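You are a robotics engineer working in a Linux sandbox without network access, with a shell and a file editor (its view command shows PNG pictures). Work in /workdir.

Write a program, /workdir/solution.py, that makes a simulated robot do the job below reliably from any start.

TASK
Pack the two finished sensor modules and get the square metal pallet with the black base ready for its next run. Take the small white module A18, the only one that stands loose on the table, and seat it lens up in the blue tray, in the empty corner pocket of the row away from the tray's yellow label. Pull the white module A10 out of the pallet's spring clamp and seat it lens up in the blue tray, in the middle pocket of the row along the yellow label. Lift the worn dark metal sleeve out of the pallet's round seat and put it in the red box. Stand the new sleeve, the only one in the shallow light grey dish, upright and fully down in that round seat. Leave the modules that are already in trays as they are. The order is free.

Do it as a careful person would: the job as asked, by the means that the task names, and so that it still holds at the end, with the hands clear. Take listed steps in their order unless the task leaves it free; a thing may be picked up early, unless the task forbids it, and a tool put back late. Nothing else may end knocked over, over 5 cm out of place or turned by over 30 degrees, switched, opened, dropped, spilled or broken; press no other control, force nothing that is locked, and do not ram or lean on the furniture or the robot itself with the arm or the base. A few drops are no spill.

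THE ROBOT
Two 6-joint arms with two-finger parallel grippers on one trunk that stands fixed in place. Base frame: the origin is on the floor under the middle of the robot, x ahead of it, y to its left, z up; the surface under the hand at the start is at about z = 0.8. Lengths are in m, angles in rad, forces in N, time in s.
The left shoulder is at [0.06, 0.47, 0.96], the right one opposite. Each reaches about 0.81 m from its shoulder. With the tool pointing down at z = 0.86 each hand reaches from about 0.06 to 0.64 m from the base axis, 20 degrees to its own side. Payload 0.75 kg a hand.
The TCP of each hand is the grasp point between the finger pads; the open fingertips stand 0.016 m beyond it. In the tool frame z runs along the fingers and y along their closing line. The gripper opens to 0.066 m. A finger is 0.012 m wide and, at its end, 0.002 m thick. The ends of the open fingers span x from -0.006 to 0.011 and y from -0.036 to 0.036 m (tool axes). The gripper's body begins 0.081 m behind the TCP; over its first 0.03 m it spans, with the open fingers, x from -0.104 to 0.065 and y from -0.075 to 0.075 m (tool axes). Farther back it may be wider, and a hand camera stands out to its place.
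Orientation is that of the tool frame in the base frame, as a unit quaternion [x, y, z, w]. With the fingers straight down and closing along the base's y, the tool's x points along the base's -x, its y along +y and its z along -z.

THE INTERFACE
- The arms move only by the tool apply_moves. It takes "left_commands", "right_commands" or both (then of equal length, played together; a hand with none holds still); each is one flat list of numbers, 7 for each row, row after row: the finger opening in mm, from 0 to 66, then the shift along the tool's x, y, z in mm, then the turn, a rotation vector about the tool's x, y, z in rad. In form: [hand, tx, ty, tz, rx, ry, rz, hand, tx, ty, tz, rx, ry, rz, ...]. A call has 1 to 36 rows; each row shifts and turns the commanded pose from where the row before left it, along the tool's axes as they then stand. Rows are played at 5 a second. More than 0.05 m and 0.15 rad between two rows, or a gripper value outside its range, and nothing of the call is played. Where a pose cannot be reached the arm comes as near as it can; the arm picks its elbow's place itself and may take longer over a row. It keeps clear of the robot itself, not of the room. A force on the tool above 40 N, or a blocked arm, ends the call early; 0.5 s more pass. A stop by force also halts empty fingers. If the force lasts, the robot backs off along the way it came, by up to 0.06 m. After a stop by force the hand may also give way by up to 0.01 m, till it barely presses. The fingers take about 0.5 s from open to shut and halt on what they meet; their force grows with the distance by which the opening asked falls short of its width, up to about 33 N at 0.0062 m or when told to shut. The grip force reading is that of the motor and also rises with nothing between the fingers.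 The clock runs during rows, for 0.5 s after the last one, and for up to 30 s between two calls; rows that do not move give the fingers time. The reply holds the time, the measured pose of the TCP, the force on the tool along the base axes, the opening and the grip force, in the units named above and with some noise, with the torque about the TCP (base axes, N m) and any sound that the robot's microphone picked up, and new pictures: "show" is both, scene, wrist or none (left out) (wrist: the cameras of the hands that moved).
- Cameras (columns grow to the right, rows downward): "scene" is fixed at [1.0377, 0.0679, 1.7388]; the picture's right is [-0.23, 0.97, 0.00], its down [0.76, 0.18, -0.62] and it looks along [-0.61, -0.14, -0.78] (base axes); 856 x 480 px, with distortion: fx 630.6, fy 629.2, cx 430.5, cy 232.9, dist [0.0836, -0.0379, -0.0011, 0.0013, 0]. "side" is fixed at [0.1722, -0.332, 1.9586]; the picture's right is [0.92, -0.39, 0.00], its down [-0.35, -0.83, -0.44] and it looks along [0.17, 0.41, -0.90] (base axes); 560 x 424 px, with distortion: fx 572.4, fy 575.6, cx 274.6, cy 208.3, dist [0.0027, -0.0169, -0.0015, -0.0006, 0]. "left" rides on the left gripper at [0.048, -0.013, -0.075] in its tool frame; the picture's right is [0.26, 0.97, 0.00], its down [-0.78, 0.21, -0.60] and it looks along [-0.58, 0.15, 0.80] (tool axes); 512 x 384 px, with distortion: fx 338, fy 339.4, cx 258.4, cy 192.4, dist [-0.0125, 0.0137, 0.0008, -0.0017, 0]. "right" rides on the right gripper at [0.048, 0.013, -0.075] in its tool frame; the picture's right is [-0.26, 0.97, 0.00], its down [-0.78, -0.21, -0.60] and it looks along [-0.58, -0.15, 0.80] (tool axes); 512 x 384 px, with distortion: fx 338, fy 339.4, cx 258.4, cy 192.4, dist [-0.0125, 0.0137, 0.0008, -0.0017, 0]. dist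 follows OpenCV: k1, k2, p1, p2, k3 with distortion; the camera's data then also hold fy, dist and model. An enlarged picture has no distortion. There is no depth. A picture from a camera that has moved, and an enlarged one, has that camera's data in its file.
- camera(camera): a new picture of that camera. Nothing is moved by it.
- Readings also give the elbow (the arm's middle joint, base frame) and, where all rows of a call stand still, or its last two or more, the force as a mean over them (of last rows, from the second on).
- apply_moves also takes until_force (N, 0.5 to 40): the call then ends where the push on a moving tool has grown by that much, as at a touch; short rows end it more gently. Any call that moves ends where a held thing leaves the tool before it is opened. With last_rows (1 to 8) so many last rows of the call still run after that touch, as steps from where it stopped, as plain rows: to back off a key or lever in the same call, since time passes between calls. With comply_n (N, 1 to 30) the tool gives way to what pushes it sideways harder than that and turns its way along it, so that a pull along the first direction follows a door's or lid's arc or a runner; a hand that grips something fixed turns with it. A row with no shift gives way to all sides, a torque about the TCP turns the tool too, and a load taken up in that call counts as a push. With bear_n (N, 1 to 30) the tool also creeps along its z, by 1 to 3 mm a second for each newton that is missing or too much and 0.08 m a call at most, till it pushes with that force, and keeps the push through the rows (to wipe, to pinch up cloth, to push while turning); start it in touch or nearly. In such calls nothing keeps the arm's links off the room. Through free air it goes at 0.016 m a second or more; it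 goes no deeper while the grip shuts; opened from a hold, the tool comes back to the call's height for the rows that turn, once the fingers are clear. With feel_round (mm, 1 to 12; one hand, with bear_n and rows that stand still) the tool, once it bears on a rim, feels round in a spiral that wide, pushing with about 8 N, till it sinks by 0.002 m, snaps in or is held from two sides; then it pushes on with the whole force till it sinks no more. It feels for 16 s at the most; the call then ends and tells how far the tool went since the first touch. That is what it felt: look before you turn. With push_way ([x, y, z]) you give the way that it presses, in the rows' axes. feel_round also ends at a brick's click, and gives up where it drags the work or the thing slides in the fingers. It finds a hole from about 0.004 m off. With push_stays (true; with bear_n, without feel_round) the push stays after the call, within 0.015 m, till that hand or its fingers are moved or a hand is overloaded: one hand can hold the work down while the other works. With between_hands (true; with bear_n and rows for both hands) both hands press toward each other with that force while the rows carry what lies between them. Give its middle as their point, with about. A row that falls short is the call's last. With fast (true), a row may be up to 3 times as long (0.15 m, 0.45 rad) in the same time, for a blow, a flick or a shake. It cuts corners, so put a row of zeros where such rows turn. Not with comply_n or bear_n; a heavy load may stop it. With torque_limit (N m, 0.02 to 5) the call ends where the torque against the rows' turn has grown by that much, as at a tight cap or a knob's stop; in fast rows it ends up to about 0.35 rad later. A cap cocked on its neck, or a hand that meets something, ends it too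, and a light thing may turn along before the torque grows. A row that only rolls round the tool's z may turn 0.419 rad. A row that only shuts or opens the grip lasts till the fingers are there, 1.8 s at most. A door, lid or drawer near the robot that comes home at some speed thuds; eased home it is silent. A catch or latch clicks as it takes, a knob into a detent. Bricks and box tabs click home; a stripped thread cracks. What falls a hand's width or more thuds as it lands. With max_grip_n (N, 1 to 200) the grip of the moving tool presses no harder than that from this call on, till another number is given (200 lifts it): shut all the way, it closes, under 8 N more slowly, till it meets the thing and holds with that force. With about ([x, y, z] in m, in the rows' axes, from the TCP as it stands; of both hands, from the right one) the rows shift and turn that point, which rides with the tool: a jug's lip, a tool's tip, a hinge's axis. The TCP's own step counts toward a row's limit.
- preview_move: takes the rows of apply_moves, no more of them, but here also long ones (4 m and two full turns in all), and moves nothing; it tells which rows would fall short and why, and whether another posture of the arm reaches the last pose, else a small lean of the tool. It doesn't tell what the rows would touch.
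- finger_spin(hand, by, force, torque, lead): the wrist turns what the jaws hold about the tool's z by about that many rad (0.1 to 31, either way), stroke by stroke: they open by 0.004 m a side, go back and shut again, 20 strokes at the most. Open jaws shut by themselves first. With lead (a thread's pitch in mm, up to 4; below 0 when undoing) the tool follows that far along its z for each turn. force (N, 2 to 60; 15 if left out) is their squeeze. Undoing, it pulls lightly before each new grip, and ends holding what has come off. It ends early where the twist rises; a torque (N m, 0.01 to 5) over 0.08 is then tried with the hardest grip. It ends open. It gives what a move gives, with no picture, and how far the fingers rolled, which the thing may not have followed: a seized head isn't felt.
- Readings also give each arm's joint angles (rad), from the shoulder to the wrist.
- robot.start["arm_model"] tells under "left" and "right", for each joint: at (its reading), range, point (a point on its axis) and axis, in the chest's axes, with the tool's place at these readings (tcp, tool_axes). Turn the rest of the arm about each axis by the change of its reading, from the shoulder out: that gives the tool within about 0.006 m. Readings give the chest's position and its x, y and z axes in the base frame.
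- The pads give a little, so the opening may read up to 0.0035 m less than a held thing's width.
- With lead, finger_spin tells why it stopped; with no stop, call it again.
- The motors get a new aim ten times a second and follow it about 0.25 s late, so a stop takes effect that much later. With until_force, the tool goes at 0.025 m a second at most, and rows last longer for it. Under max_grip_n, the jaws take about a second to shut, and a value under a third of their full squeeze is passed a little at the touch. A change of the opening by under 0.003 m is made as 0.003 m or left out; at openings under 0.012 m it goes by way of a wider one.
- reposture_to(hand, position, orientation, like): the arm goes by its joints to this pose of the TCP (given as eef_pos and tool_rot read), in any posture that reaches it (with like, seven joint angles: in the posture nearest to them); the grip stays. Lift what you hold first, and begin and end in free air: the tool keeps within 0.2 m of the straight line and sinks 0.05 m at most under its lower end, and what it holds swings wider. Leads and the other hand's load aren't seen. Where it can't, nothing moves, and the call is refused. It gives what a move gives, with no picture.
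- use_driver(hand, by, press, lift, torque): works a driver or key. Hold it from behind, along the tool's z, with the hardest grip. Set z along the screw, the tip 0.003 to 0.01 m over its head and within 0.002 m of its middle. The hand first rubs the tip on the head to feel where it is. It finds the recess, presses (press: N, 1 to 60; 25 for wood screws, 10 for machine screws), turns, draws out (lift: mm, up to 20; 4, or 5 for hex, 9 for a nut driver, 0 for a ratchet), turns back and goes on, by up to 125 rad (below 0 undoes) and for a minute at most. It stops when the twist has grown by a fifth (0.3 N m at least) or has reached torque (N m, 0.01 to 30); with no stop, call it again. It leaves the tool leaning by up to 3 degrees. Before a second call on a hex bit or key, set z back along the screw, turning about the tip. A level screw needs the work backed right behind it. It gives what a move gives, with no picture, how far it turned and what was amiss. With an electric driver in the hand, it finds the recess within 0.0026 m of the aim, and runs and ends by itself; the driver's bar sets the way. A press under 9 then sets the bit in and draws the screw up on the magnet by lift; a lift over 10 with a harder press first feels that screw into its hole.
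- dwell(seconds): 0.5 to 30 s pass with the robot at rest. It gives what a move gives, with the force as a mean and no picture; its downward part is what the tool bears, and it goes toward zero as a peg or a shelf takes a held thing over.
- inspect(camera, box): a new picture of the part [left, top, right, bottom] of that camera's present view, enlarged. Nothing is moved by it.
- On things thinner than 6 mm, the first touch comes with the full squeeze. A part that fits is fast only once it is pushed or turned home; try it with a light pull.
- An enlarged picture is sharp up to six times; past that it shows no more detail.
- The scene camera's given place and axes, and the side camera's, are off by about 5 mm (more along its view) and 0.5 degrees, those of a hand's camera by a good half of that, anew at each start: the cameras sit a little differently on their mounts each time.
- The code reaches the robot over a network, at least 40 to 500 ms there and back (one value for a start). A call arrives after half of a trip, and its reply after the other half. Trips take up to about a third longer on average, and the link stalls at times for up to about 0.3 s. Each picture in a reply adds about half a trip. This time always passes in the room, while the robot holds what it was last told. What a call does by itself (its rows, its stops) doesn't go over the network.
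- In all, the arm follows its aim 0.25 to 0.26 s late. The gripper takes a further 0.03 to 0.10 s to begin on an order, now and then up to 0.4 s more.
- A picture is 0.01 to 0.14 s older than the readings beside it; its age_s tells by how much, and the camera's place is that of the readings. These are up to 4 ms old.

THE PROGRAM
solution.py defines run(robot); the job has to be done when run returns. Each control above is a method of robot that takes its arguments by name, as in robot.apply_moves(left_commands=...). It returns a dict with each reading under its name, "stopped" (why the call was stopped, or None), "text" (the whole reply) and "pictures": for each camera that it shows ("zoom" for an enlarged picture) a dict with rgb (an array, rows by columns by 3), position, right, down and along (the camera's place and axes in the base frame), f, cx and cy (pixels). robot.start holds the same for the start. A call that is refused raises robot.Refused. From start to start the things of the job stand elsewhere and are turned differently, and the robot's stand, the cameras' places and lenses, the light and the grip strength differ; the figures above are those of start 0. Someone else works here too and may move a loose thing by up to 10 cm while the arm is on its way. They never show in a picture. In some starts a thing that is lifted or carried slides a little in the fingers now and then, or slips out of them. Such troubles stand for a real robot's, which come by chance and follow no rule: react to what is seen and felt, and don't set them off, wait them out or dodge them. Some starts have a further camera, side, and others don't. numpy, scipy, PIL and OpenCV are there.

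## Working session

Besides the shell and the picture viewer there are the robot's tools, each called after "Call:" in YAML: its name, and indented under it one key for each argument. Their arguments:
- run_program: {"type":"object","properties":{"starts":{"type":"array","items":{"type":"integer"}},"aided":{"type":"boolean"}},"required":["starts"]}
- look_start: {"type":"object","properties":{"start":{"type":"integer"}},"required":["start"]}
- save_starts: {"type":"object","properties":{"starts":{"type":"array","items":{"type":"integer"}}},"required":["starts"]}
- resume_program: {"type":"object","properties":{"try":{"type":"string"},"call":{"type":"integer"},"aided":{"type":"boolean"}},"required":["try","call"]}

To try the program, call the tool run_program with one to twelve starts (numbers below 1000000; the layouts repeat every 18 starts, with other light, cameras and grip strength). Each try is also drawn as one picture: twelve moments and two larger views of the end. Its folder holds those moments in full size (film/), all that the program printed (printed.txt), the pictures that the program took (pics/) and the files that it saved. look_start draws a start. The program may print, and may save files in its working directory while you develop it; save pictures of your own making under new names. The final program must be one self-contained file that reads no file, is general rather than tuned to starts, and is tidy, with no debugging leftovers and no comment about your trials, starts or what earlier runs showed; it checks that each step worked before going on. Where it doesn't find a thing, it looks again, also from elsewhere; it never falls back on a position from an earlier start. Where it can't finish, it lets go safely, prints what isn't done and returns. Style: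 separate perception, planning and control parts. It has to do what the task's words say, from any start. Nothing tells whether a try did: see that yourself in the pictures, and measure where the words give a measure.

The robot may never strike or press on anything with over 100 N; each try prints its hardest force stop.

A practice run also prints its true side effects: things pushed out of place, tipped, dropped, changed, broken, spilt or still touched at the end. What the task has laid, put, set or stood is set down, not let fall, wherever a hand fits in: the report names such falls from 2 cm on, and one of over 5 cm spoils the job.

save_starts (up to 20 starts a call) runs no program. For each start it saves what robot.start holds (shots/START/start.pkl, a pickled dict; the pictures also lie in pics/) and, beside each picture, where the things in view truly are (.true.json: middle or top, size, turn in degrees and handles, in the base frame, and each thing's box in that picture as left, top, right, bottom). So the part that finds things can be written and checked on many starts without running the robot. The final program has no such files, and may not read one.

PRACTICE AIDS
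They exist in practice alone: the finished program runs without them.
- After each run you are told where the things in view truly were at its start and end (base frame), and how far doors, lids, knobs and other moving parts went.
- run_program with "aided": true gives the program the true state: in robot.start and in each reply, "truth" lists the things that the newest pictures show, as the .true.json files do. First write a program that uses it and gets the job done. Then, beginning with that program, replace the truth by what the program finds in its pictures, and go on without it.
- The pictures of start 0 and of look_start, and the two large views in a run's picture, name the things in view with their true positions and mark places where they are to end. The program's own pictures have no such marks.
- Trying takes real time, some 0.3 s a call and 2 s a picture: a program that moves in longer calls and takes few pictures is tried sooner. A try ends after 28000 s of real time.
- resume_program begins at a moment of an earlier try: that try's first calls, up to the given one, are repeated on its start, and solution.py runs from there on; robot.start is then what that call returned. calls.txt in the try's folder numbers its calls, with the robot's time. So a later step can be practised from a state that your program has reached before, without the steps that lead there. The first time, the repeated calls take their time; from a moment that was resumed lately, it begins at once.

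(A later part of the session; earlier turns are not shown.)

```bash
cd /workdir && cat src/p5_world.py src/p7_control.py
```

```text
class Belief:
    """A Kalman filter over named poses and vectors.

    `ties` are dicts {name: matrix}, which give some error as a sum over the errors of the named values.
    """

    def __init__(self):
        self.values, self.spans, self.covariance = {}, {}, np.zeros((0, 0))

    def __getitem__(self, name):
        return self.values[name]

    def _matrix(self, ties, rows):
        H = np.zeros((rows, len(self.covariance)))
        for name, matrix in ties.items():
            H[:, self.spans[name]] = matrix
        return H

    def set(self, name, value, covariance, ties=None):
        size = len(covariance)
        if name not in self.spans:
            self.spans[name] = slice(len(self.covariance), len(self.covariance) + size)
            self.covariance = np.pad(self.covariance, (0, size))
        span, H = self.spans[name], self._matrix(ties or {}, size)
        shared = H @ self.covariance
        self.covariance[span], self.covariance[:, span] = shared, shared.T
        self.covariance[span, span] = shared @ H.T + covariance
        self.values[name] = value

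    def loosen(self, covariance, effects):
        """Allows for an unseen change, which moves each named value by its matrix in `effects`."""
        G = self._matrix({name: matrix.T for name, matrix in effects.items()}, len(covariance)).T
        self.covariance += G @ covariance @ G.T

    def covariance_of(self, ties):
        H = self._matrix(ties, 6)
        return H @ self.covariance @ H.T

    def learn(self, ties, before, step, after):
        """Takes in that the tied error, so far of covariance `before`, is `step` with covariance `after`."""
        gain = self.covariance @ self._matrix(ties, 6).T @ np.linalg.inv(before)
        self.covariance -= gain @ (before - after) @ gain.T
        self.covariance = (self.covariance + self.covariance.T) / 2
        change = gain @ step
        for name, value in self.values.items():
            part = change[self.spans[name]]
            self.values[name] = value @ twist(part) if value.ndim == 2 else value + part


def resting(T, shift, turn, sink=0.2 * MM, lean=0.15 * DEG):
    """Covariance, in a thing's axes, of its pose on a level surface."""
    A = adjoint(pose(rotation=T[:3, :3].T))
    return A @ spread((shift, shift, sink), (lean, lean, turn)) @ A.T


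class Hand:
    """What is known of one arm: its last reading, its camera's mount and what it holds."""

    def __init__(self, side, start):
        self.side = side
        self.joints, self.opening = read_joints(side, start), start[side + "_opening"]
        self.mount = self.given_mount = inverse(forward(side, self.joints)) @ View(start["pictures"][side]).pose
        self.mount_score = 0.2
        self.held, self.hold, self.sight = None, None, None
        self.palm = palm_solids(side)


class World:
    """Where the things and the hands truly are, as far as the pictures tell.

    The error of each arm is modelled as six joint offsets and a shift of its shoulder.
    """

    SEEN, CLEAR = 0.2, 0.3
    ARM_ERROR = np.diag(np.r_[np.array([1.0, 1.0, 1.5, 3.0, 3.0, 3.0]) * DEG, np.full(3, 4 * MM)] ** 2)

    def __init__(self, start):
        self.belief = Belief()
        self.kinds, self.hosts, self.rests, self.lost, self.clutter = {}, {}, {}, {}, Clutter()
        self.hands = {side: Hand(side, start) for side in SIDES}
        self.given = {name: View(start["pictures"][name]).pose for name in ("scene", "side")
                      if name in start["pictures"]}
        for side in SIDES:
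            self.belief.set(side, np.zeros(9), self.ARM_ERROR)
        for name, T in self.given.items():
            self.belief.set(name, T, spread((5 * MM, 5 * MM, 8 * MM), 0.5 * DEG))
        for side in SIDES:
            self.calibrate(View(start["pictures"][side], side))

    def __getitem__(self, name):
        hand = self.holder(name)
        return self.tool(hand.side) @ hand.hold if hand else self.belief[name]

    def __contains__(self, name):
        return name in self.kinds

    # ---- the arms

    def frames(self, side, q=None):
        """True poses of upper arm, forearm and tool at these readings."""
        error = self.belief[side]
        return pose(error[6:]) @ links(side, (self.hands[side].joints if q is None else q) + error[:6])

    def tool(self, side, q=None):
        return self.frames(side, q)[2]

    def joints_for(self, side, T):
        """The readings at which the tool truly has these poses."""
        error = self.belief[side]
        return joints_for(side, pose(-error[6:]) @ T) - error[:6]

    def take_reading(self, reply):
        for side, hand in self.hands.items():
            joints = read_joints(side, reply)
            way = np.abs(joints - hand.joints)
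            if way.max() > 0.002:
                drift = np.r_[0.0008 + 0.01 * way + 0.003 * way[:5].max(), np.full(3, 0.0002 + 0.002 * way.max())]
                self.belief.loosen(np.diag(drift ** 2), {side: np.eye(9)})
            hand.joints, hand.opening = joints, reply[side + "_opening"]

    def distrust(self, side):
        self.belief.loosen(self.ARM_ERROR / 12, {side: np.eye(9)})

    def arm_solids(self, side):
        hand, (upper, fore, tool) = self.hands[side], self.frames(side)
        return [solid.moved(tool) for solid in hand.palm + finger_solids(hand.opening)] + [
            Solid.box((-35, 85), (-50, 50), (-60, 330)).moved(upper),
            Solid.box((-30, 30), (-45, 45), (-30, 320)).moved(fore)]

    # ---- the things

    def holder(self, name):
        return next((hand for hand in self.hands.values() if hand.held == name), None)

    def lying_about(self):
        return [name for name in self.kinds if not self.holder(name)]

    def hulls(self, but=None):
        return [solid.moved(self[name]) for name in self.lying_about() if name != but
                for solid in self.kinds[name].hull]

    def enter(self, name, kind, T, covariance, host=None):
        """Notes a thing; one that rests on a host shares the host's error."""
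        ties = {host: adjoint(inverse(T) @ self[host])} if host else None
        self.kinds[name], self.hosts[name] = kind, host
        self.belief.set(name, T, covariance, ties)
        for guest, (guest_kind, stance) in self.lost.pop(name, {}).items():
            self.enter(guest, guest_kind, T @ stance, resting(stance, 1.5 * MM, 3 * DEG), name)

    def ground(self, point):
        """The thing that would bear what stands at a point, or None for the table."""
        for host in FLOORS:
            if host in self and (np.abs(apply(inverse(self[host]), point)) < self.kinds[host].corners.max(axis=0))[:2].all():
                return host
        return None

    def note_rest(self, name):
        host = self.hosts[name]
        self.rests[name] = host, inverse(self[host]) @ self[name] if host else self[name]

    def guests(self, host):
        return [name for name in self.lying_about() if self.hosts[name] == host]

    def unsettle(self, name, shift, turn):
        """Allows for a thing having slid and turned on its ground, with all that rests on it."""
        effects = {other: adjoint(inverse(self[other]) @ self[name]) for other in [name] + self.guests(name)}
        self.belief.loosen(resting(self[name], shift, turn), effects)

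    def lose(self, name):
        """Takes a thing off the map, with what rests on it; its last pose is kept."""
        hand = self.holder(name)
        if hand:
            self.belief.values[name], hand.held = self[name], None
        else:
            self.note_rest(name)
        self.lost[name] = {guest: (self.kinds.pop(guest), inverse(self[name]) @ self[guest])
                           for guest in self.guests(name)}
        self.kinds.pop(name)

    # ---- the cameras

    def view(self, camera, picture):
        view = View(picture, camera)
        self.aim(view)
        return view

    def aim(self, view, but=None):
        """Gives the view its camera's pose as now believed, and the bodies in its way."""
        hand = self.hands.get(view.camera)
        if hand:
            tool = self.tool(hand.side)
            view.pose = tool @ hand.mount
            view.screens = [solid.moved(tool) for solid in finger_solids(hand.opening)]
        else:
            view.pose = self.belief[view.camera]
            view.screens = [solid for side in SIDES for solid in self.arm_solids(side)]
        for name, kind in self.kinds.items():
            if name != but:
                view.screens += [solid.moved(self[name]) for solid in kind.shape.solids]

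    def camera_ties(self, camera, T, q=None):
        """How the camera's error seems to move a thing at T."""
        if camera in self.given:
            return {camera: -adjoint(inverse(T) @ self.belief[camera])}
        q = self.hands[camera].joints if q is None else q
        tool = self.tool(camera, q)
        J = np.c_[jacobian(camera, q + self.belief[camera][:6]), np.vstack([tool[:3, :3].T, np.zeros((3, 3))])]
        return {camera: -adjoint(inverse(T) @ tool) @ J}

    def try_pose(self, view, kind, T, covariance, ties=None):
        """Fits a thing that may be at T, without believing it yet."""
        ties = {**self.camera_ties(view.camera, T), **(ties or {})}
        blur = spread(0.15 * MM + 0.002 * kind.radius, (1 * MM / kind.radius + 0.01) * 0.1)
        prior = Fit(T, self.belief.covariance_of(ties) + covariance + blur)
        return prior, locate(view, kind.shape, prior), ties

    def observe(self, view, name, least=SEEN, within=np.inf):
        """Looks for a known thing near its believed pose, and learns from it; whether it is seen."""
        self.aim(view, but=name)
        prior, fit, ties = self.try_pose(view, self.kinds[name], self[name], 0, {name: np.eye(6)})
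        if not self.kinds[name].period:
            fit.pose = fit.pose @ standing(0, 0, -difference(prior.pose, fit.pose)[5], 0)
        step = difference(prior.pose, fit.pose)
        if fit.score < least or fit.count < 25 or np.linalg.norm(step[:3]) > within:
            return False
        self.belief.learn(ties, prior.covariance, step, fit.covariance)
        seen = inverse(view.pose) @ fit.pose
        self.aim(view, but=name)
        if np.linalg.norm(step[:3]) > 4 * MM:
            rest = difference(inverse(view.pose) @ self[name], seen)
            self.belief.learn(ties, prior.covariance, rest, prior.covariance)
        return True

    def observe_widely(self, view, name):
        """Looks farther out for a thing, as if it had been nudged or the arm's error had changed."""
        kept = self.belief.covariance.copy()
        self.distrust(view.camera)
        self.unsettle(name, 4 * MM, 6 * DEG)
        seen = self.observe(view, name, least=self.CLEAR, within=0.015)
        if not seen:
            self.belief.covariance = kept
        return seen

    def doubt(self, side, q, name):
        """How far off a thing may be from where the hand, at these joint readings, would expect it."""
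        ties = {**self.camera_ties(side, self[name], q), name: np.eye(6)}
        return math.sqrt(np.linalg.eigvalsh(self.belief.covariance_of(ties)[:3, :3]).max())

    def in_sight(self, view, name):
        """The share of a thing's edges that the view should show."""
        self.aim(view, but=name)
        return Outline(view, self.kinds[name].shape, self[name], most=100).share

    def calibrate(self, view):
        """Finds how the camera sits on its hand, from the outlines of the empty fingers."""
        hand = self.hands[view.camera]
        view.pose, view.screens = hand.given_mount, []
        A = adjoint(view.pose)
        fit = locate(view, finger_shape(hand.opening), Fit(np.eye(4), A @ spread(3 * MM, 0.3 * DEG) @ A.T))
        if fit.score > hand.mount_score:
            hand.mount, hand.mount_score = inverse(fit.pose) @ view.pose, fit.score
        self.aim(view)
        return fit

    def take_hold(self, view, name):
        """Notes that the hand has closed on a thing, and how that looks from its camera."""
        hand = self.hands[view.camera]
        self.aim(view, but=name)
        hand.sight = as_seen(view, self.kinds[name].shape, self[name])
        self.note_rest(name)
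        hand.held, hand.hold, self.hosts[name] = name, inverse(self.tool(hand.side)) @ self[name], None

    def let_go(self, view, host, level):
        """Notes how a thing has settled as the fingers opened: upright on a level, or otherwise."""
        hand = self.hands[view.camera]
        name, T = hand.held, self[hand.held]
        self.aim(view, but=name)
        upright = standing(*T[:2, 3], yaw_of(T), level)
        settled = locate(view, hand.sight, Fit(upright, resting(upright, MM, 2 * DEG, 0.6 * MM, 0.7 * DEG)))
        askew = locate(view, hand.sight, Fit(T, spread(2.5 * MM, 7 * DEG)))
        hand.held = None
        if settled.evidence > askew.evidence - 0.15:
            T = standing(*settled.pose[:2, 3], yaw_of(settled.pose), level)
            self.enter(name, self.kinds[name], T, resting(T, 0.7 * MM, DEG), host)
        else:
            self.enter(name, self.kinds[name], askew.pose, spread(MM, 3 * DEG), host)

    def observe_held(self, view, margin):
        """Follows the held thing where the view shows, by this margin, that it has slid or swung in the fingers."""
        hand = self.hands[view.camera]
        self.aim(view, but=hand.held)
        A = adjoint(inverse(hand.hold) @ pose(TIP))

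        def fit(shifts, turns):
            covariance = spread(np.multiply(shifts, MM), np.multiply(turns, DEG))
            return locate(view, hand.sight, Fit(self[hand.held], A @ covariance @ A.T))

        still, slid = fit(0.15, 0.3), fit((3, 0.3, 3), (1, 8, 1))
        if max(still.evidence, slid.evidence) < self.CLEAR:
            slid = fit((6, 0.5, 6), (3, 20, 3))
        if slid.evidence > max(still.evidence + margin, self.CLEAR):
            hand.hold = inverse(self.tool(hand.side)) @ slid.pose


# ======================================================================== control

class Play:
    """Learns how far short of their commands the soft joints of an arm come to rest.

    A Kalman filter over: the error of the commanded pose as it is kept track of (6), the sag of each
    joint (6), its friction against the way it went (6), and how the shoulder's two grow with the reach.
    """

    def __init__(self, side):
        self.side = side
        self.state = np.r_[np.zeros(6), (0, -5, -1, 0, 0, 0), (1.5, 17, 6, 1.5, 2.5, 2), -20, 25] * 1e-3
        self.covariance = np.diag(np.r_[np.zeros(6), (1, 6, 4, 1.5, 3, 1.5), (0.7, 4, 2, 0.7, 1, 1), 25, 20] * 1e-3) ** 2

    def lose_track(self, q, shift, turn):
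        A = adjoint(forward(self.side, q))
        self.covariance[:6], self.covariance[:, :6] = 0, 0
        self.covariance[:6, :6] = A @ spread(shift, turn) @ A.T

    def _terms(self, q, ways):
        reach = np.linalg.norm((apply(forward(self.side, q), -HAND * EZ) - SHOULDER[self.side])[:2])
        return np.c_[np.eye(6), np.diag(ways), np.outer(np.eye(6)[1], (reach - 0.4) * np.array([1, ways[1]]))]

    def command_for(self, q, ways):
        return q + self._terms(q, ways) @ self.state[6:]

    def learn(self, q, miss, ways, travel):
        """Takes in how far the joints missed; gives the correction of the commanded pose."""
        drift = (0.15 + min(travel, 1)) * np.array([0.5, 2.5, 1.5, 0.5, 1, 0.5]) * 1e-3
        self.covariance += np.diag(np.r_[np.zeros(6), drift, drift, 0, 0] ** 2)
        to_joints = np.linalg.inv(jacobian(self.side, q))
        H = np.c_[-to_joints @ adjoint(inverse(forward(self.side, q))), self._terms(q, ways)]
        noise = to_joints @ spread(0.4 * MM, 0.003) @ to_joints.T
        moving = np.array([0.7, 2, 1.5, 1, 1, 1]) * 1e-3 * (1 + 3 * min(travel, 0.7))
        noise += np.diag(np.where(ways, moving, self.state[12:18] + 0.002) ** 2)
        gain = self.covariance @ H.T @ np.linalg.inv(H @ self.covariance @ H.T + noise)
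        self.covariance -= gain @ H @ self.covariance
        self.state += gain @ miss
        self.state[12:18] = np.maximum(self.state[12:18], 0)
        correction, self.state[:6] = twist(self.state[:6]), 0
        return correction


class Arm:
    """Drives one arm to wanted joint readings."""

    WIDEST, MOST_ROWS = 0.066, 36

    def __init__(self, robot, world, side):
        self.robot, self.world, self.side, self.hand = robot, world, side, world.hands[side]
        self.command, self.opening = self.hand.joints.copy(), self.WIDEST
        self.play = Play(side)
        self.play.lose_track(self.command, 8 * MM, 0.025)

    def _rows(self, commands):
        """Rows that lead through these joint commands, each with the command that it ends on."""
        rows, last = [], self.command
        for command in commands:
            whole = difference(forward(self.side, last), forward(self.side, command))
            count = 1 + int(max(np.linalg.norm(whole[:3]) / 0.045, np.linalg.norm(whole[3:]) / 0.135))
            stops = np.linspace(last, command, count + 1)
            poses = forward(self.side, stops)
            for A, B, stop in zip(poses, poses[1:], stops[1:]):
                step = difference(A, B)
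                rows.append(([self.opening / MM, *(step[:3] / MM), *step[3:]], stop))
            last = command
        return rows

    def _play(self, commands, show):
        rows = self._rows(commands)
        while rows:
            batch, rows = rows[:self.MOST_ROWS], rows[self.MOST_ROWS:]
            numbers = [float(number) for row, _ in batch for number in row]
            try:
                reply = self.robot.apply_moves(**{self.side + "_commands": numbers},
                                               show="wrist" if show and not rows else "none")
            except self.robot.Refused as refusal:
                raise Trouble(f"a move was refused ({refusal})") from refusal
            self.world.take_reading(reply)
            self.command = batch[-1][1]
            if reply["stopped"] or "out of reach" in reply["text"]:
                self.command = self.hand.joints.copy()
                self.play.lose_track(self.command, 5 * MM, 0.015)
                raise Trouble(f"the {self.side} arm did not get there ({reply['stopped'] or 'out of reach'})")
        return self.world.view(self.side, reply["pictures"][self.side]) if show else None

    def follow(self, path, show=True, free=True):
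        """Goes through the joint readings of the path, a row for each; gives the hand's view at the end."""
        start = last = self.hand.joints
        commands, ways = [], np.zeros(6)
        for q in path:
            moved = np.abs(q - last) > 0.0008
            ways, last = np.where(moved, np.sign(q - last), ways), np.where(moved, q, last)
            commands.append(self.play.command_for(last, ways))
        view = self._play(commands + commands[-1:] * 5 + [self.play.command_for(last, 0.3 * ways)], show)
        if free:
            correction = self.play.learn(last, last - self.hand.joints, ways, np.abs(last - start).max())
            self.command = joints_for(self.side, correction @ forward(self.side, self.command))
        return view

    def glide(self, *poses, pace=10 * MM, show=True, free=True):
        """Takes the tool along straight lines to where it truly is at these poses."""
        path = []
        for start, end in zip((self.world.tool(self.side),) + poses, poses):
            step = difference(start, end)
            count = 1 + int(max(np.linalg.norm(step[:3]) / pace, np.linalg.norm(step[3:]) / 0.06))
            shares = np.sin(np.arange(1, count + 1) / count * math.pi / 2)
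            path += [start @ twist(share * step) for share in shares] + [end] * 2 * (end is not poses[-1])
        path = self.world.joints_for(self.side, np.array(path))
        if not within_limits(path).all():
            raise Trouble(f"the {self.side} arm cannot reach that far")
        return self.follow(path, show, free)

    def travel(self, corners, show=True):
        """Goes by straight stretches of its joints, easing in and out of each."""
        path = []
        for a, b in zip(corners, corners[1:]):
            tips = forward(self.side, np.linspace(a, b, 6))[:, :3, 3]
            length = np.linalg.norm(np.diff(tips, axis=0), axis=1).sum()
            count = 2 + int(max(length / 0.025, np.linalg.norm(b - a) / 0.09))
            shares = np.arange(1, count + 1) / count
            path.extend(a + np.outer(shares - 0.1 * np.sin(2 * math.pi * shares), b - a))
        return self.follow(path, show)

    def grip(self, opening, show=False):
        self.opening = min(opening, self.WIDEST)
        return self._play([self.command] * 2, show)


class Scout:
    """Takes pictures, and finds the things in them."""

    AREA = (0.2, 0.78), (-0.5, 0.58)

    def __init__(self, robot, world):
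        self.robot, self.world = robot, world

    def look(self, camera):
        return self.world.view(camera, self.robot.camera(camera=camera)["pictures"][camera])

    def close_up(self, view, points):
        """An enlarged picture of the part of a view that holds the points; None if it does not hold them."""
        pixels, depth = view.project(points)
        middle = (pixels.min(axis=0) + pixels.max(axis=0)) / 2
        if depth.min() < 0.02 or not view.inside(middle, -10):
            return None
        size = view.size * np.clip(((np.ptp(pixels, axis=0) + 24) / view.size).max(), 1 / 6, 1)
        corner = np.clip(middle - size / 2, 0, view.size - size)
        reply = self.robot.inspect(camera=view.camera, box=[int(n) for n in (*corner, *(corner + size))])
        return self.world.view(view.camera, reply["pictures"]["zoom"])

    def study(self, view, but=None):
        """Learns from the large things that a view shows well."""
        world = self.world
        shares = {name: world.in_sight(view, name) for name in LARGE if name in world and name != but}
        for name in sorted(shares, key=shares.get, reverse=True):
            if shares[name] > 0.35:
                world.unsettle(name, 0.5 * MM, 0.3 * DEG)
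                world.observe(view, name, least=World.CLEAR)

    def find_large(self, view, name):
        world, kind = self.world, LARGE[name]
        area = [(at - 0.12, at + 0.12) for at in world[name][:2, 3]] if name in world.lost else self.AREA
        world.aim(view)
        for fit in search(view, kind, *area)[:4]:
            if fit.evidence < 0.1 or not has_colours(view, kind.shape, fit.pose):
                continue
            T = standing(*fit.pose[:2, 3], yaw_of(fit.pose))
            close = self.close_up(view, apply(T, kind.sought.corners)) or view
            _, seen, _ = world.try_pose(close, kind, T, resting(T, 4 * MM, 4 * DEG))
            if seen.evidence > kind.proof:
                world.enter(name, kind, T, resting(T, 0.015, 5 * DEG))
                world.observe(close, name, least=0.1)
                return True
        return False

    def find_at(self, view, name, host, stance):
        """Looks whether a small thing stands at a given place."""
        world, kind = self.world, SMALL[name]
        T = world[host] @ stance if host else stance
        close = self.close_up(view, apply(T, kind.corners))
        if close is None:
            return False
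        ties = {host: adjoint(inverse(stance))} if host else {name: np.eye(6)}
        if world.try_pose(close, kind, T, resting(T, 2 * MM, 5 * DEG), ties)[1].evidence < kind.proof:
            return False
        world.enter(name, kind, T, resting(T, 2 * MM, 5 * DEG), host)
        world.observe(close, name)
        return True

    def find_around(self, view, name, around, reach, host=None):
        """Looks closely for a small thing that stands within reach of a point, on a host or on the table."""
        world, kind, level = self.world, SMALL[name], TABLE + FLOORS[host]
        spans = [(middle - reach, middle + reach) for middle in around[:2]]
        close = self.close_up(view, np.array(list(itertools.product(*(spans + np.array([-0.02, 0.02])), (level, level + 0.03)))))
        if close is None:
            return False
        others = [world[other][:2, 3] for other in world.lying_about() if other not in LARGE]
        for fit in search(close, kind, *spans, stances=[pose(FLOORS[host] * EZ)], count=6):
            T = standing(*fit.pose[:2, 3], yaw_of(fit.pose), level)
            if (fit.evidence > kind.proof and world.ground(T[:3, 3]) == host
                    and all(np.linalg.norm(T[:2, 3] - other) > 0.012 for other in others)):
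                world.enter(name, kind, T, resting(T, 0.01, 5 * DEG), host)
                world.observe(close, name)
                return True
        return False

    def find_loose(self, view, name):
        """Looks for a small thing at the dark spots on the open table, preferring those near where it was."""
        self.world.aim(view)
        spots, strengths = dark_spots(view, *self.AREA)
        if not len(spots):
            return False
        bare = bare_around(view, bare_table(view), spots)
        merits = np.minimum(strengths, 0.6) * bare ** 2
        if name in self.world.lost:
            merits /= 1 + (np.linalg.norm(spots - self.world[name][:2, 3], axis=1) / 0.12) ** 4
        return any(bare[index] > 0.4 and self.find_around(view, name, spots[index], 0.018)
                   for index in np.argsort(-merits)[:7])

    def find(self, view, name):
        """Looks for a thing in a view: where it last stood, on the things near there, then on the open table."""
        world = self.world
        if name in LARGE:
            return self.find_large(view, name)
        if name in world.rests and self.find_at(view, name, *world.rests[name]):
            return True
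        hosts = ["dish"] if name == "new" else []
        if name in world.lost:
            hosts = [host for host in FLOORS if host in world
                     and np.linalg.norm((world[host] - world[name])[:2, 3]) < world.kinds[host].radius + 0.05]
        return (any(self.find_around(view, name, world[host][:3, 3], 0.7 * world.kinds[host].radius, host)
                    for host in hosts if host in world)
                or (name == "A18" or name in world.lost) and self.find_loose(view, name))

    def find_in_pockets(self, view):
        """Which of the tray's pockets the view shows filled (True) or empty (False)."""
        world, found = self.world, {}
        close = self.close_up(view, apply(world["tray"], TRAY.corners))
        if close is None or not world.observe(close, "tray", least=0.25):
            return found
        for pocket, stance in POCKETS.items():
            world.aim(close, but=pocket)
            poses = [world["tray"] @ stance @ standing(0, 0, turn, 0) for turn in (0, math.pi)]
            fit = max((locate(close, MODULE.shape, Fit(T, resting(T, MM, 2 * DEG))) for T in poses),
                      key=lambda fit: fit.evidence)
            if fit.share > 0.5 and fit.count > 60:
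                found[pocket] = fit.score > 0.25
                if found[pocket]:
                    T = min(poses, key=lambda T: np.linalg.norm(difference(T, fit.pose)))
                    world.enter(pocket, MODULE, T, resting(T, MM, 2 * DEG), "tray")
        return found
```

```bash
cd /workdir && cat src/p6_planning.py
```

```text
# ======================================================================== planning

class Trouble(Exception):
    """A step did not come out as it should."""


class Impasse(Trouble):
    """Trying again would not help."""


class Lost(Trouble):
    """A thing is not where it was."""

    def __init__(self, name):
        super().__init__(f"{name} is not where it was")
        self.name = name


class Place:
    """Where a thing is to stand: a pose on a host, or on the table, with a rim of some height round it."""

    def __init__(self, host, stance, rim=0.0, leeway=5 * MM):
        self.host, self.stance, self.rim, self.leeway = host, stance, rim, leeway

    def pose(self, world):
        return world[self.host] @ self.stance if self.host else self.stance

    def holds(self, world, name):
        """Whether a thing stands here, upright and fully down."""
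        T = inverse(self.pose(world)) @ world[name]
        return (np.linalg.norm(T[:2, 3]) < self.leeway + 1.5 * MM and abs(T[2, 3]) < 2 * MM
                and angle_between(T[:3, 2], EZ) < 4 * DEG)

    def turned(self, angle):
        return Place(self.host, self.stance @ standing(0, 0, angle, 0), self.rim, self.leeway)


class Tub(Place):
    """A place where a thing may lie in any way."""

    def __init__(self, host):
        super().__init__(host, pose(FLOORS[host] * EZ), leeway=12 * MM)

    def holds(self, world, name):
        return world.hosts[name] == self.host


class Aim:
    """Where to aim within a rim, given the offsets at which a thing did not go in."""

    def __init__(self, leeway, sight):
        line = np.linspace(-4 * MM, 4 * MM, 21)
        self.leeway, self.errors = leeway, np.array(list(itertools.product(line, line)))
        along = self.errors @ unit(sight[:2])
        self.odds = np.exp(-0.5 * (((self.errors ** 2).sum(axis=1) - 0.7 * along ** 2) / (0.7 * MM) ** 2))

    def _fits(self, offsets):
        excess = np.linalg.norm(offsets[..., None, :] + self.errors, axis=-1) - self.leeway
        return 1 / (1 + np.exp(excess / (0.2 * MM)))

    def best(self):
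        return np.append(self.errors[(self._fits(self.errors) @ self.odds).argmax()], 0)

    def failed(self, offset):
        self.odds *= 1.02 - self._fits(offset[:2])


class Grasp:
    """An arm, the pose of its tool in a thing's frame, and the thing's width between the fingers.

    Its `roughness` is a cost, for fingers that do not lie flat on the sides of a module's body.
    """

    def __init__(self, side, T, width, roughness=0.0):
        self.side, self.pose, self.width, self.roughness = side, T, width, roughness

    def turned(self, angle):
        return Grasp(self.side, standing(0, 0, angle, 0) @ self.pose, self.width, self.roughness)


def module_ways():
    """Turn, lowest point (mm), width (mm) and roughness of the ways to take a module: by body or lens tube."""
    for flip in (0, math.pi):
        for turn, width, most in ((flip, 22, 36), (flip + math.pi / 2, 34, 12)):
            for askew in np.arange(-most, most + 1, 12) * DEG:
                yield (turn + askew, np.array([0, 0, 5.7]), width / math.cos(askew) + 10 * abs(askew),
                       abs(askew) / (8 * DEG))
        for askew in np.array([-12, 0, 12]) * DEG:
            yield FLEX + flip + askew, np.array([LENS, 0, 19]), 9.6, 4 + abs(askew) / (12 * DEG)


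def grasps_from(ways):
    grasps = []
    for side, (turn, lowest, width, roughness), tilt in itertools.product(SIDES, ways, np.arange(-60, 61, 5) * DEG):
        R = rot(turn * EZ) @ rot(tilt * EY) @ POINTING_DOWN
        tip = (lowest + 5 * abs(math.sin(tilt)) * EZ) * MM
        grasps.append(Grasp(side, pose(tip - R @ TIP, R), width * MM, roughness))
    return grasps


MODULE_GRASPS, SLEEVE_GRASPS = grasps_from(module_ways()), grasps_from([(0, (0, 0, 10), 14.6, 0)])
# A pinch on the lens tube from any side may catch the flex cable, and so is not fit to carry a module high.
PINCHES = grasps_from((FLEX + turn, (LENS, 0, 19.5), 14.6, 1 + 3 * math.sin(turn) ** 2)
                      for turn in np.arange(0, 360, 10) * DEG)


def backed(T, distance):
    return T @ pose(-distance * EZ)


def surface_points(solids, spacing):
    points = []
    for solid in solids:
        for corners in solid.corners[ConvexHull(solid.corners).simplices]:
            n = math.ceil(1.5 * np.linalg.norm(corners - np.roll(corners, 1, axis=0), axis=1).max() / spacing)
            points.append(np.array([(i, j, n - i - j) for i in range(n + 1) for j in range(n + 1 - i)]) @ corners / n)
    points = np.vstack(points)
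    spaced = points[np.unique(np.round(points / spacing), axis=0, return_index=True)[1]]
    return np.vstack([spaced] + [solid.corners for solid in solids])


FINGER_POINTS = np.vstack([surface_points(finger_solids(0)[:1], 4 * MM), surface_points(finger_solids(0)[1:2], 9 * MM)])
PALM_POINTS = {side: surface_points(palm_solids(side), 14 * MM) for side in SIDES}


class Room:
    """Tells how freely one arm stands among the things."""

    def __init__(self, world, side, opening, solids, but=None, caution=1.0, stroke=0.0):
        self.world, self.side, self.solids = world, side, [PLATFORM] + solids
        self.bounds = np.array([(solid.corners.min(axis=0), solid.corners.max(axis=0)) for solid in self.solids])
        tip = FINGER_POINTS[FINGER_POINTS[:, 2] > TIP[2] - 5 * MM]
        finger = np.vstack([FINGER_POINTS, tip - stroke / 4 * EY]) + opening / 2 * EY
        self.points = np.vstack([finger, finger * (1, -1, 1), PALM_POINTS[side]])
        hand = world.hands[side]
        if hand.held and hand.held != but:
            self.points = np.vstack([self.points, apply(hand.hold, world.kinds[hand.held].corners)])
        self.depths = np.maximum(TIP[2] - self.points[:, 2], 0)
        self.margins = np.r_[0.4 * MM + caution * 0.05 * self.depths, np.full(8, 0.06)]
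        self.at_tips = np.r_[self.depths < 12 * MM, np.zeros(8, bool)]

    def slack(self, q):
        """Spare room at the fingertips and at the rest of the arm, and the room above unknown things."""
        _, fore, tool = self.world.frames(self.side, q)
        points = np.vstack([apply(tool, self.points), apply(fore, np.linspace(0, FOREARM, 8)[:, None] * EZ)])
        heights = points[:, 2] - TABLE
        distances = heights.copy()
        near = ((self.bounds[:, 0] < points.max(axis=0) + 0.1) & (self.bounds[:, 1] > points.min(axis=0) - 0.1)).all(axis=1)
        for index in np.flatnonzero(near):
            close = points[:, 2] - self.margins < self.bounds[index, 1, 2] + 0.04
            distances[close] = np.minimum(distances[close], self.solids[index].distance(points[close]))
        distances -= self.margins
        unknown = self.world.clutter.at(self.world.clutter.heights, points)
        return (distances[self.at_tips].min(), distances[~self.at_tips].min(),
                np.where(unknown > 0, heights - unknown, 1).min())

    def hides(self, eye, point):
        return any(solid.hides(eye, point[None], 0)[0] for solid in self.solids)

    def crowding(self, q, wanted):
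        """From 0, with the wanted room all round, to 1 where the arm is about to touch something."""
        tips, rest, above = self.slack(q)
        return max(0, 1 - min(tips, rest) / wanted, min(0.7, 0.6 - above / 0.025))


def in_reach(q):
    return within_limits(q, 0.08) & (q[..., 2] > STRAIGHT_ELBOW + 0.36)


def strain(q):
    """What it costs to stand with the elbow nearly straight or the wrist far turned."""
    stretch = np.maximum(0.8 + STRAIGHT_ELBOW - q[..., 2], 0)
    twisted, rolled = np.abs(q[..., 3]), np.abs(q[..., 5])
    return ((stretch / 0.18) ** 2 + 0.5 * np.maximum(twisted - 0.5, 0)
            + 0.02 * rolled ** 2 + (np.maximum(rolled - 2.6, 0) / 0.2) ** 2)


def between(corners, step):
    """Joint angles along straight stretches between the corners, at most `step` apart."""
    return np.vstack([corners[0]] + [np.linspace(a, b, math.ceil(np.abs(b - a).max() / step + 1e-9) + 1)[1:]
                                     for a, b in zip(corners, corners[1:])])


class Planner:
    """Chooses grasps, places to put a thing down on the way, viewpoints and routes."""

    BACK, LIFT, SPREAD, DETOUR = 0.05, 0.035, 13 * MM, 6.0

    def __init__(self, world):
        self.world = world
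        self.random = np.random.default_rng(0)
        self.failures, self.intent = {side: [] for side in SIDES}, None

    def intend(self, side, T):
        self.intent = side, T

    def failed(self):
        """Notes that the work at the intended tool pose went wrong, so that others are preferred from now on."""
        if self.intent:
            self.failures[self.intent[0]].append(self.intent[1])
        self.intent = None

    def _awkwardness(self, side, T):
        """What it costs to work at tool poses of any array shape, leaving the things aside."""
        q = self.world.joints_for(side, np.stack([T, backed(T, self.BACK), shifted(T, self.LIFT * EZ)]))
        tilt = np.arccos(np.clip(-T[..., 2, 2], -1, 1))
        sight = unit(TIP - self.world.hands[side].mount[:3, 3])
        grazing = np.arccos(np.clip(-T[..., 2, :3] @ sight, -1, 1))
        cost = ((tilt / (28 * DEG)) ** 2 + (np.maximum(grazing - 45 * DEG, 0) / (25 * DEG)) ** 2 + strain(q).max(axis=0)
                + 0.02 * (q[0, ..., 5] - self.world.hands[side].joints[5]) ** 2)
        for failure in self.failures[side]:
            D = inverse(failure) @ T
            cost += 2.5 * (np.linalg.norm(D[..., :3, 3], axis=-1) < 0.03) * (np.trace(D, axis1=-2, axis2=-1) > 3.8)
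        return np.where(in_reach(q).all(axis=0) & (tilt < 63 * DEG) & (np.abs(T[..., 2, 1]) < 0.3), cost, np.inf)

    def _tightness(self, room, place, grasp):
        """What it costs to work with a grasp at a place, for the things that stand round it or hide it."""
        T = place @ grasp.pose
        poses = np.stack([T, backed(T, 0.4 * self.BACK), backed(T, self.BACK), shifted(T, self.LIFT * EZ)])
        least = np.full(3, np.inf)
        for q in self.world.joints_for(room.side, poses):
            least = np.minimum(least, room.slack(q))
            if least[1] < 0 or least[0] < -1.5 * MM:
                return np.inf
        tips, rest, above = least
        eye = apply(T, self.world.hands[room.side].mount[:3, 3])
        return (max(-tips, 0) / MM + 3 * max(1 - rest / (9 * MM), 0) ** 2 + min(max(0.005 - above, 0) / 0.005, 5)
                + 8 * room.hides(eye, apply(place, 0.01 * EZ)))

    def _rooms(self, name, caution):
        """Gives, for a grasp of a thing, the room that its arm has with the fingers open."""
        rooms = functools.cache(lambda side, width: Room(
            self.world, side, width + self.SPREAD, self.world.hulls(name), name, caution, self.SPREAD))
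        return lambda grasp: rooms(grasp.side, grasp.width)

    def _easiest(self, T, grasps, rooms, most):
        """For each arm, the easiest of the grasps that can take a thing at T."""
        found = []
        for side in SIDES:
            own = [grasp for grasp in grasps if grasp.side == side]
            costs = self._awkwardness(side, T @ np.array([grasp.pose for grasp in own])) + [g.roughness for g in own]
            easiest = (own[index] for index in np.argsort(costs)[:np.isfinite(costs).sum()])
            found += itertools.islice((grasp for grasp in easiest if self._tightness(rooms(grasp), T, grasp) < 8), most)
        return found

    def _free_spots(self, name, turns):
        """Places on the bare table, well away from the things but no nearer to its edges than they are."""
        world, clutter = self.world, self.world.clutter
        corners = {other: apply(world[other], world.kinds[other].corners) for other in world.lying_about()}
        feet = np.vstack([points[points[:, 2] < TABLE + 0.01, :2] for points in corners.values()])
        ground = ConvexHull(np.vstack([feet, feet * (0, 1) + (feet[:, 0].min() + 0.02, 0)]))
        free = cv2.erode(np.uint8(clutter.bare), np.ones((7, 7))).astype(bool)[::3, ::3]
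        spots = np.c_[clutter.places[::3, ::3][free], np.full(free.sum(), TABLE + 2 * MM)]
        spots = spots[(spots[:, :2] @ ground.equations[:, :2].T + ground.equations[:, 2]).max(axis=1) < 0]
        for other in set(corners) - {name}:
            for solid in world.kinds[other].hull:
                spots = spots[solid.moved(world[other]).distance(spots) > 0.04]
        places = [Place(None, standing(x, y)) for x, y, _ in thinned(spots, 36)] + [Place("pallet", PALLET_TOP)]
        return [place.turned(turn) for place in places for turn in turns]

    def refuge(self, side):
        """The easiest free place for what a hand holds."""
        world, hand = self.world, self.world.hands[side]
        grasp = Grasp(side, inverse(hand.hold), hand.opening)
        room = self._rooms(hand.held, 1.0)(grasp)
        places = self._free_spots(hand.held, np.arange(0, 360, 15) * DEG)
        poses = np.array([place.pose(world) for place in places])
        costs = self._awkwardness(side, poses @ grasp.pose)
        for index in np.argsort(costs)[:np.isfinite(costs).sum()]:
            if self._tightness(room, poses[index], grasp) < 8:
                return places[index]
        return Place(*world.rests[hand.held])

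    def _cheapest(self, costs, known, tightness):
        """The first two legs of the cheapest way from place 0 to place 1, straight or with one stop; or None.

        A leg is a grasp, a place and a turn. Costs that are not `known` get their tightness added as needed.
        """
        while True:
            best = costs.min(axis=2)
            there, onward = best[:, :1] + best, best + best[:, 1:2] + self.DETOUR
            onward[:, 1] = 0
            totals = there.min(axis=0) + onward.min(axis=0)
            stop = 1 + totals[1:].argmin()
            if not np.isfinite(totals[stop]):
                return None
            first, second = there[:, stop].argmin(), onward[:, stop].argmin()
            legs = [(first, 0), (first, stop)] + [(second, stop), (second, 1)] * int(stop > 1)
            legs = [(g, p, costs[g, p].argmin()) for g, p in legs]
            if all(known[leg] for leg in legs):
                return legs[:2]
            for leg in legs:
                if not known[leg]:
                    costs[leg], known[leg] = costs[leg] + tightness(*leg), True

    def carriage(self, name, goal):
        """The next grasp for a thing, and where to put it with that: at the goal, or where it can be taken anew."""
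        return self._carriage(name, goal, 1.0) or self._carriage(name, goal, 0.3)

    def _carriage(self, name, goal, caution):
        world, kind, rooms = self.world, self.world.kinds[name], self._rooms(name, caution)
        grasps = [grasp for grasp in (MODULE_GRASPS if kind is MODULE else SLEEVE_GRASPS) if not grasp.roughness]
        holder = world.holder(name)
        if holder:
            grasps.insert(0, Grasp(holder.side, inverse(holder.hold), holder.opening))
        elif kind is MODULE and (caution < 1 or not world.hosts[name]):
            grasps += self._easiest(world[name], [grasp for grasp in MODULE_GRASPS if grasp.roughness], rooms, 25)
        places = [Place(None, world[name]), goal]
        places += self._free_spots(name, np.arange(0, 360, 30) * DEG if kind.period else [0])
        if kind.period:
            turns = np.array([(0, math.pi * (place is goal)) for place in places])
        else:
            turns = np.tile(np.arange(0, 360, 15) * DEG, (len(places), 1))
        poses = np.array([[place.turned(turn).pose(world) for turn in row] for place, row in zip(places, turns)])
        costs = np.full((len(grasps),) + turns.shape, np.inf)
        for grasp, row in zip(grasps, costs):
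            row[:2] = self._awkwardness(grasp.side, poses[:2] @ grasp.pose) + grasp.roughness
            if np.isfinite(row).any() or holder and grasp is grasps[0]:
                row[2:] = self._awkwardness(grasp.side, poses[2:] @ grasp.pose)
        costs[:, 1] *= 2.5 if goal.leeway < 3 * MM else 1
        known = np.zeros(costs.shape, bool)
        if holder:
            costs[1:, 0], costs[0, 0], known[0, 0] = np.inf, 0, True
        legs = self._cheapest(costs, known, lambda g, p, t: self._tightness(rooms(grasps[g]), poses[p, t], grasps[g]))
        if legs is None:
            return None
        taken, put = turns[legs[0][1:]], turns[legs[1][1:]]
        return grasps[legs[0][0]].turned(taken), places[legs[1][1]].turned(put - taken)

    def _free_shifts(self, name):
        """Short straight ways over the table along which a module touches nothing."""
        world = self.world
        start, solids = world[name][:3, 3] + 2 * MM * EZ, world.hulls(name)
        for length, angle in itertools.product((0.025, 0.05, 0.075, 0.1), np.arange(0, 360, 20) * DEG):
            shift = rot(angle * EZ) @ EX * length
            way = start + np.linspace(0, 1, 11)[:, None] * shift
            gaps = np.min([solid.distance(way) for solid in solids], axis=0)
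            if (gaps.min() > min(0.028, gaps[0] - 0.5 * MM) and gaps[-1] > 0.03
                    and world.clutter.at(world.clutter.heights, way[5:]).max() < 0.005):
                yield shift

    def haul(self, name):
        """A pinch for a module that no grasp reaches, and the tool's pose where it has come within reach; or None."""
        return self._haul(name, 1.0) or self._haul(name, 0.3)

    def _haul(self, name, caution):
        T, rooms = self.world[name], self._rooms(name, caution)
        pinches = self._easiest(T, PINCHES, rooms, 6)
        grasps, count = pinches + [grasp for grasp in MODULE_GRASPS if not grasp.roughness], len(pinches)
        poses = np.array([T, T] + [shifted(T, shift) @ standing(0, 0, turn, 0) for shift in self._free_shifts(name)
                                   for turn in np.arange(-40, 41, 20) * DEG])
        costs = np.array([self._awkwardness(g.side, poses @ g.pose) + g.roughness for g in grasps])[..., None]
        known = np.zeros(costs.shape, bool)
        costs[:count, 1], costs[count:, 0], costs[count:, 1], known[count:, 1] = np.inf, np.inf, 0, True

        def tightness(g, p, _):
            passed = [T @ twist(difference(T, poses[p]) * share) for share in ((0.5, 1) if g < count else (1,))]
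            return max(self._tightness(rooms(grasps[g]), place, grasps[g]) for place in passed)

        legs = self._cheapest(costs, known, tightness)
        return legs and (grasps[legs[0][0]], poses[legs[1][1]] @ grasps[legs[0][0]].pose)

    def room(self, side):
        world = self.world
        return Room(world, side, world.hands[side].opening, world.hulls() + world.arm_solids(SIDES[side == "left"]))

    def roomiest(self, side, poses, costs, wanted):
        """The joints for the cheapest of these tool poses, counting in how crowded they are."""
        room, best = self.room(side), (np.inf, None)
        joints = self.world.joints_for(side, np.array(poses))
        costs = costs + strain(joints)
        for index in np.argsort(costs):
            if costs[index] < best[0] and in_reach(joints[index]):
                crowding = room.crowding(joints[index], wanted)
                if crowding < 1 and costs[index] + 5 * crowding < best[0]:
                    best = costs[index] + 5 * crowding, joints[index]
        if best[1] is None:
            raise Trouble(f"no free place for the {side} hand")
        return best[1]

    def standoff(self, side, T):
        """Joints for a pose near T that leaves room for what is not yet known and keeps the work in view."""
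        shifts = np.array(list(itertools.product(*[np.arange(-3, 4) * 0.012] * 2, (0, 0.012, 0.03))))
        costs = np.linalg.norm(shifts, axis=1) / 0.02 + np.maximum(-shifts @ T[:3, 0], 0) / 0.008
        return self.roomiest(side, [shifted(T, shift) for shift in shifts], costs, 0.022)

    def viewpoint(self, side, point, distance):
        """Joints at which the hand's camera has a free view of a point."""
        hand = self.world.hands[side]
        sight = hand.mount[:3, :3] @ unit([0, -0.2, 1])
        outward = unit((point - SHOULDER[side]) * (1, 1, 0))
        room = self.room(side)
        poses, costs = [], []
        for yaw, tilt, scale in itertools.product(np.arange(12) * 30 * DEG, np.arange(4) * 15 * DEG, (1, 1.3, 1.7)):
            R = rot(tilt * np.cross(outward, EZ)) @ rot(yaw * EZ) @ POINTING_DOWN
            eye = point - scale * distance * R @ sight
            if not room.hides(eye, point + 0.03 * EZ):
                poses.append(pose(eye - R @ hand.mount[:3, 3], R))
                travel = np.abs(self.world.joints_for(side, poses[-1]) - hand.joints).max()
                costs.append((angle_between(R @ sight, -EZ) / (35 * DEG)) ** 2 + 3 * (scale - 1) + 0.3 * travel)
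        if not poses:
            raise Trouble("no free view")
        return self.roomiest(side, poses, costs, 0.04)

    def _detours(self, side, start, end):
        def aside(share, up, inward):
            T = self.world.tool(side, start + share * (end - start))
            toward = unit((SHOULDER[side] - T[:3, 3]) * (1, 1, 0))
            return np.clip(self.world.joints_for(side, shifted(T, up * EZ + inward * toward)), LOWEST + 0.1, HIGHEST - 0.1)

        yield [start, end]
        for up, inward in itertools.product((0.015, 0.035, 0.06, 0.1, 0.16), (0, 0.04, 0.1, 0.18)):
            for shares in ((0.5,), (0,), (1,), (0, 1), (0.2, 0.8)):
                yield [start] + [aside(share, up, inward) for share in shares] + [end]

    def _scatter(self, start, end):
        for _ in range(150):
            sway = self.random.normal(size=(2, 6)) * (0.3, 0.3, 0.4, 0.15, 0.3, 0.3) * self.random.uniform(0.2, 1)
            yield [start, *np.clip(np.array([start, end]) + sway, LOWEST + 0.1, HIGHEST - 0.1), end]

    def route(self, side, end):
        """Corners, as joint angles, of a short way to the end that keeps clear of everything."""
        room, start = self.room(side), self.world.hands[side].joints
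        ends = [room.crowding(q, 0.025) for q in (start, end)]

        def length(corners):
            tips = self.world.tool(side, between(corners, 0.3))[:, :3, 3]
            return np.linalg.norm(np.diff(tips, axis=0), axis=1).sum() + 0.02 * np.abs(np.diff(corners, axis=0)).sum()

        best = (np.inf, None)
        for candidates in (self._detours(side, start, end), self._scatter(start, end)):
            for cost, corners in sorted(((length(corners), corners) for corners in candidates), key=lambda pair: pair[0]):
                if cost >= best[0]:
                    break
                path = between(corners, 0.04)
                for q in path[self.random.permutation(len(path))]:
                    crowding = room.crowding(q, 0.025)
                    allowed = max(0.85, *(at - 2 * np.abs(q - near).max() + 0.05 for at, near in zip(ends, (start, end))))
                    cost += np.inf if crowding > allowed else 0.12 * crowding ** 2
                    if cost >= best[0]:
                        break
                else:
                    best = cost, corners
            if best[1] is not None:
                return best[1]
        raise Trouble(f"no free way for the {side} arm")
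```

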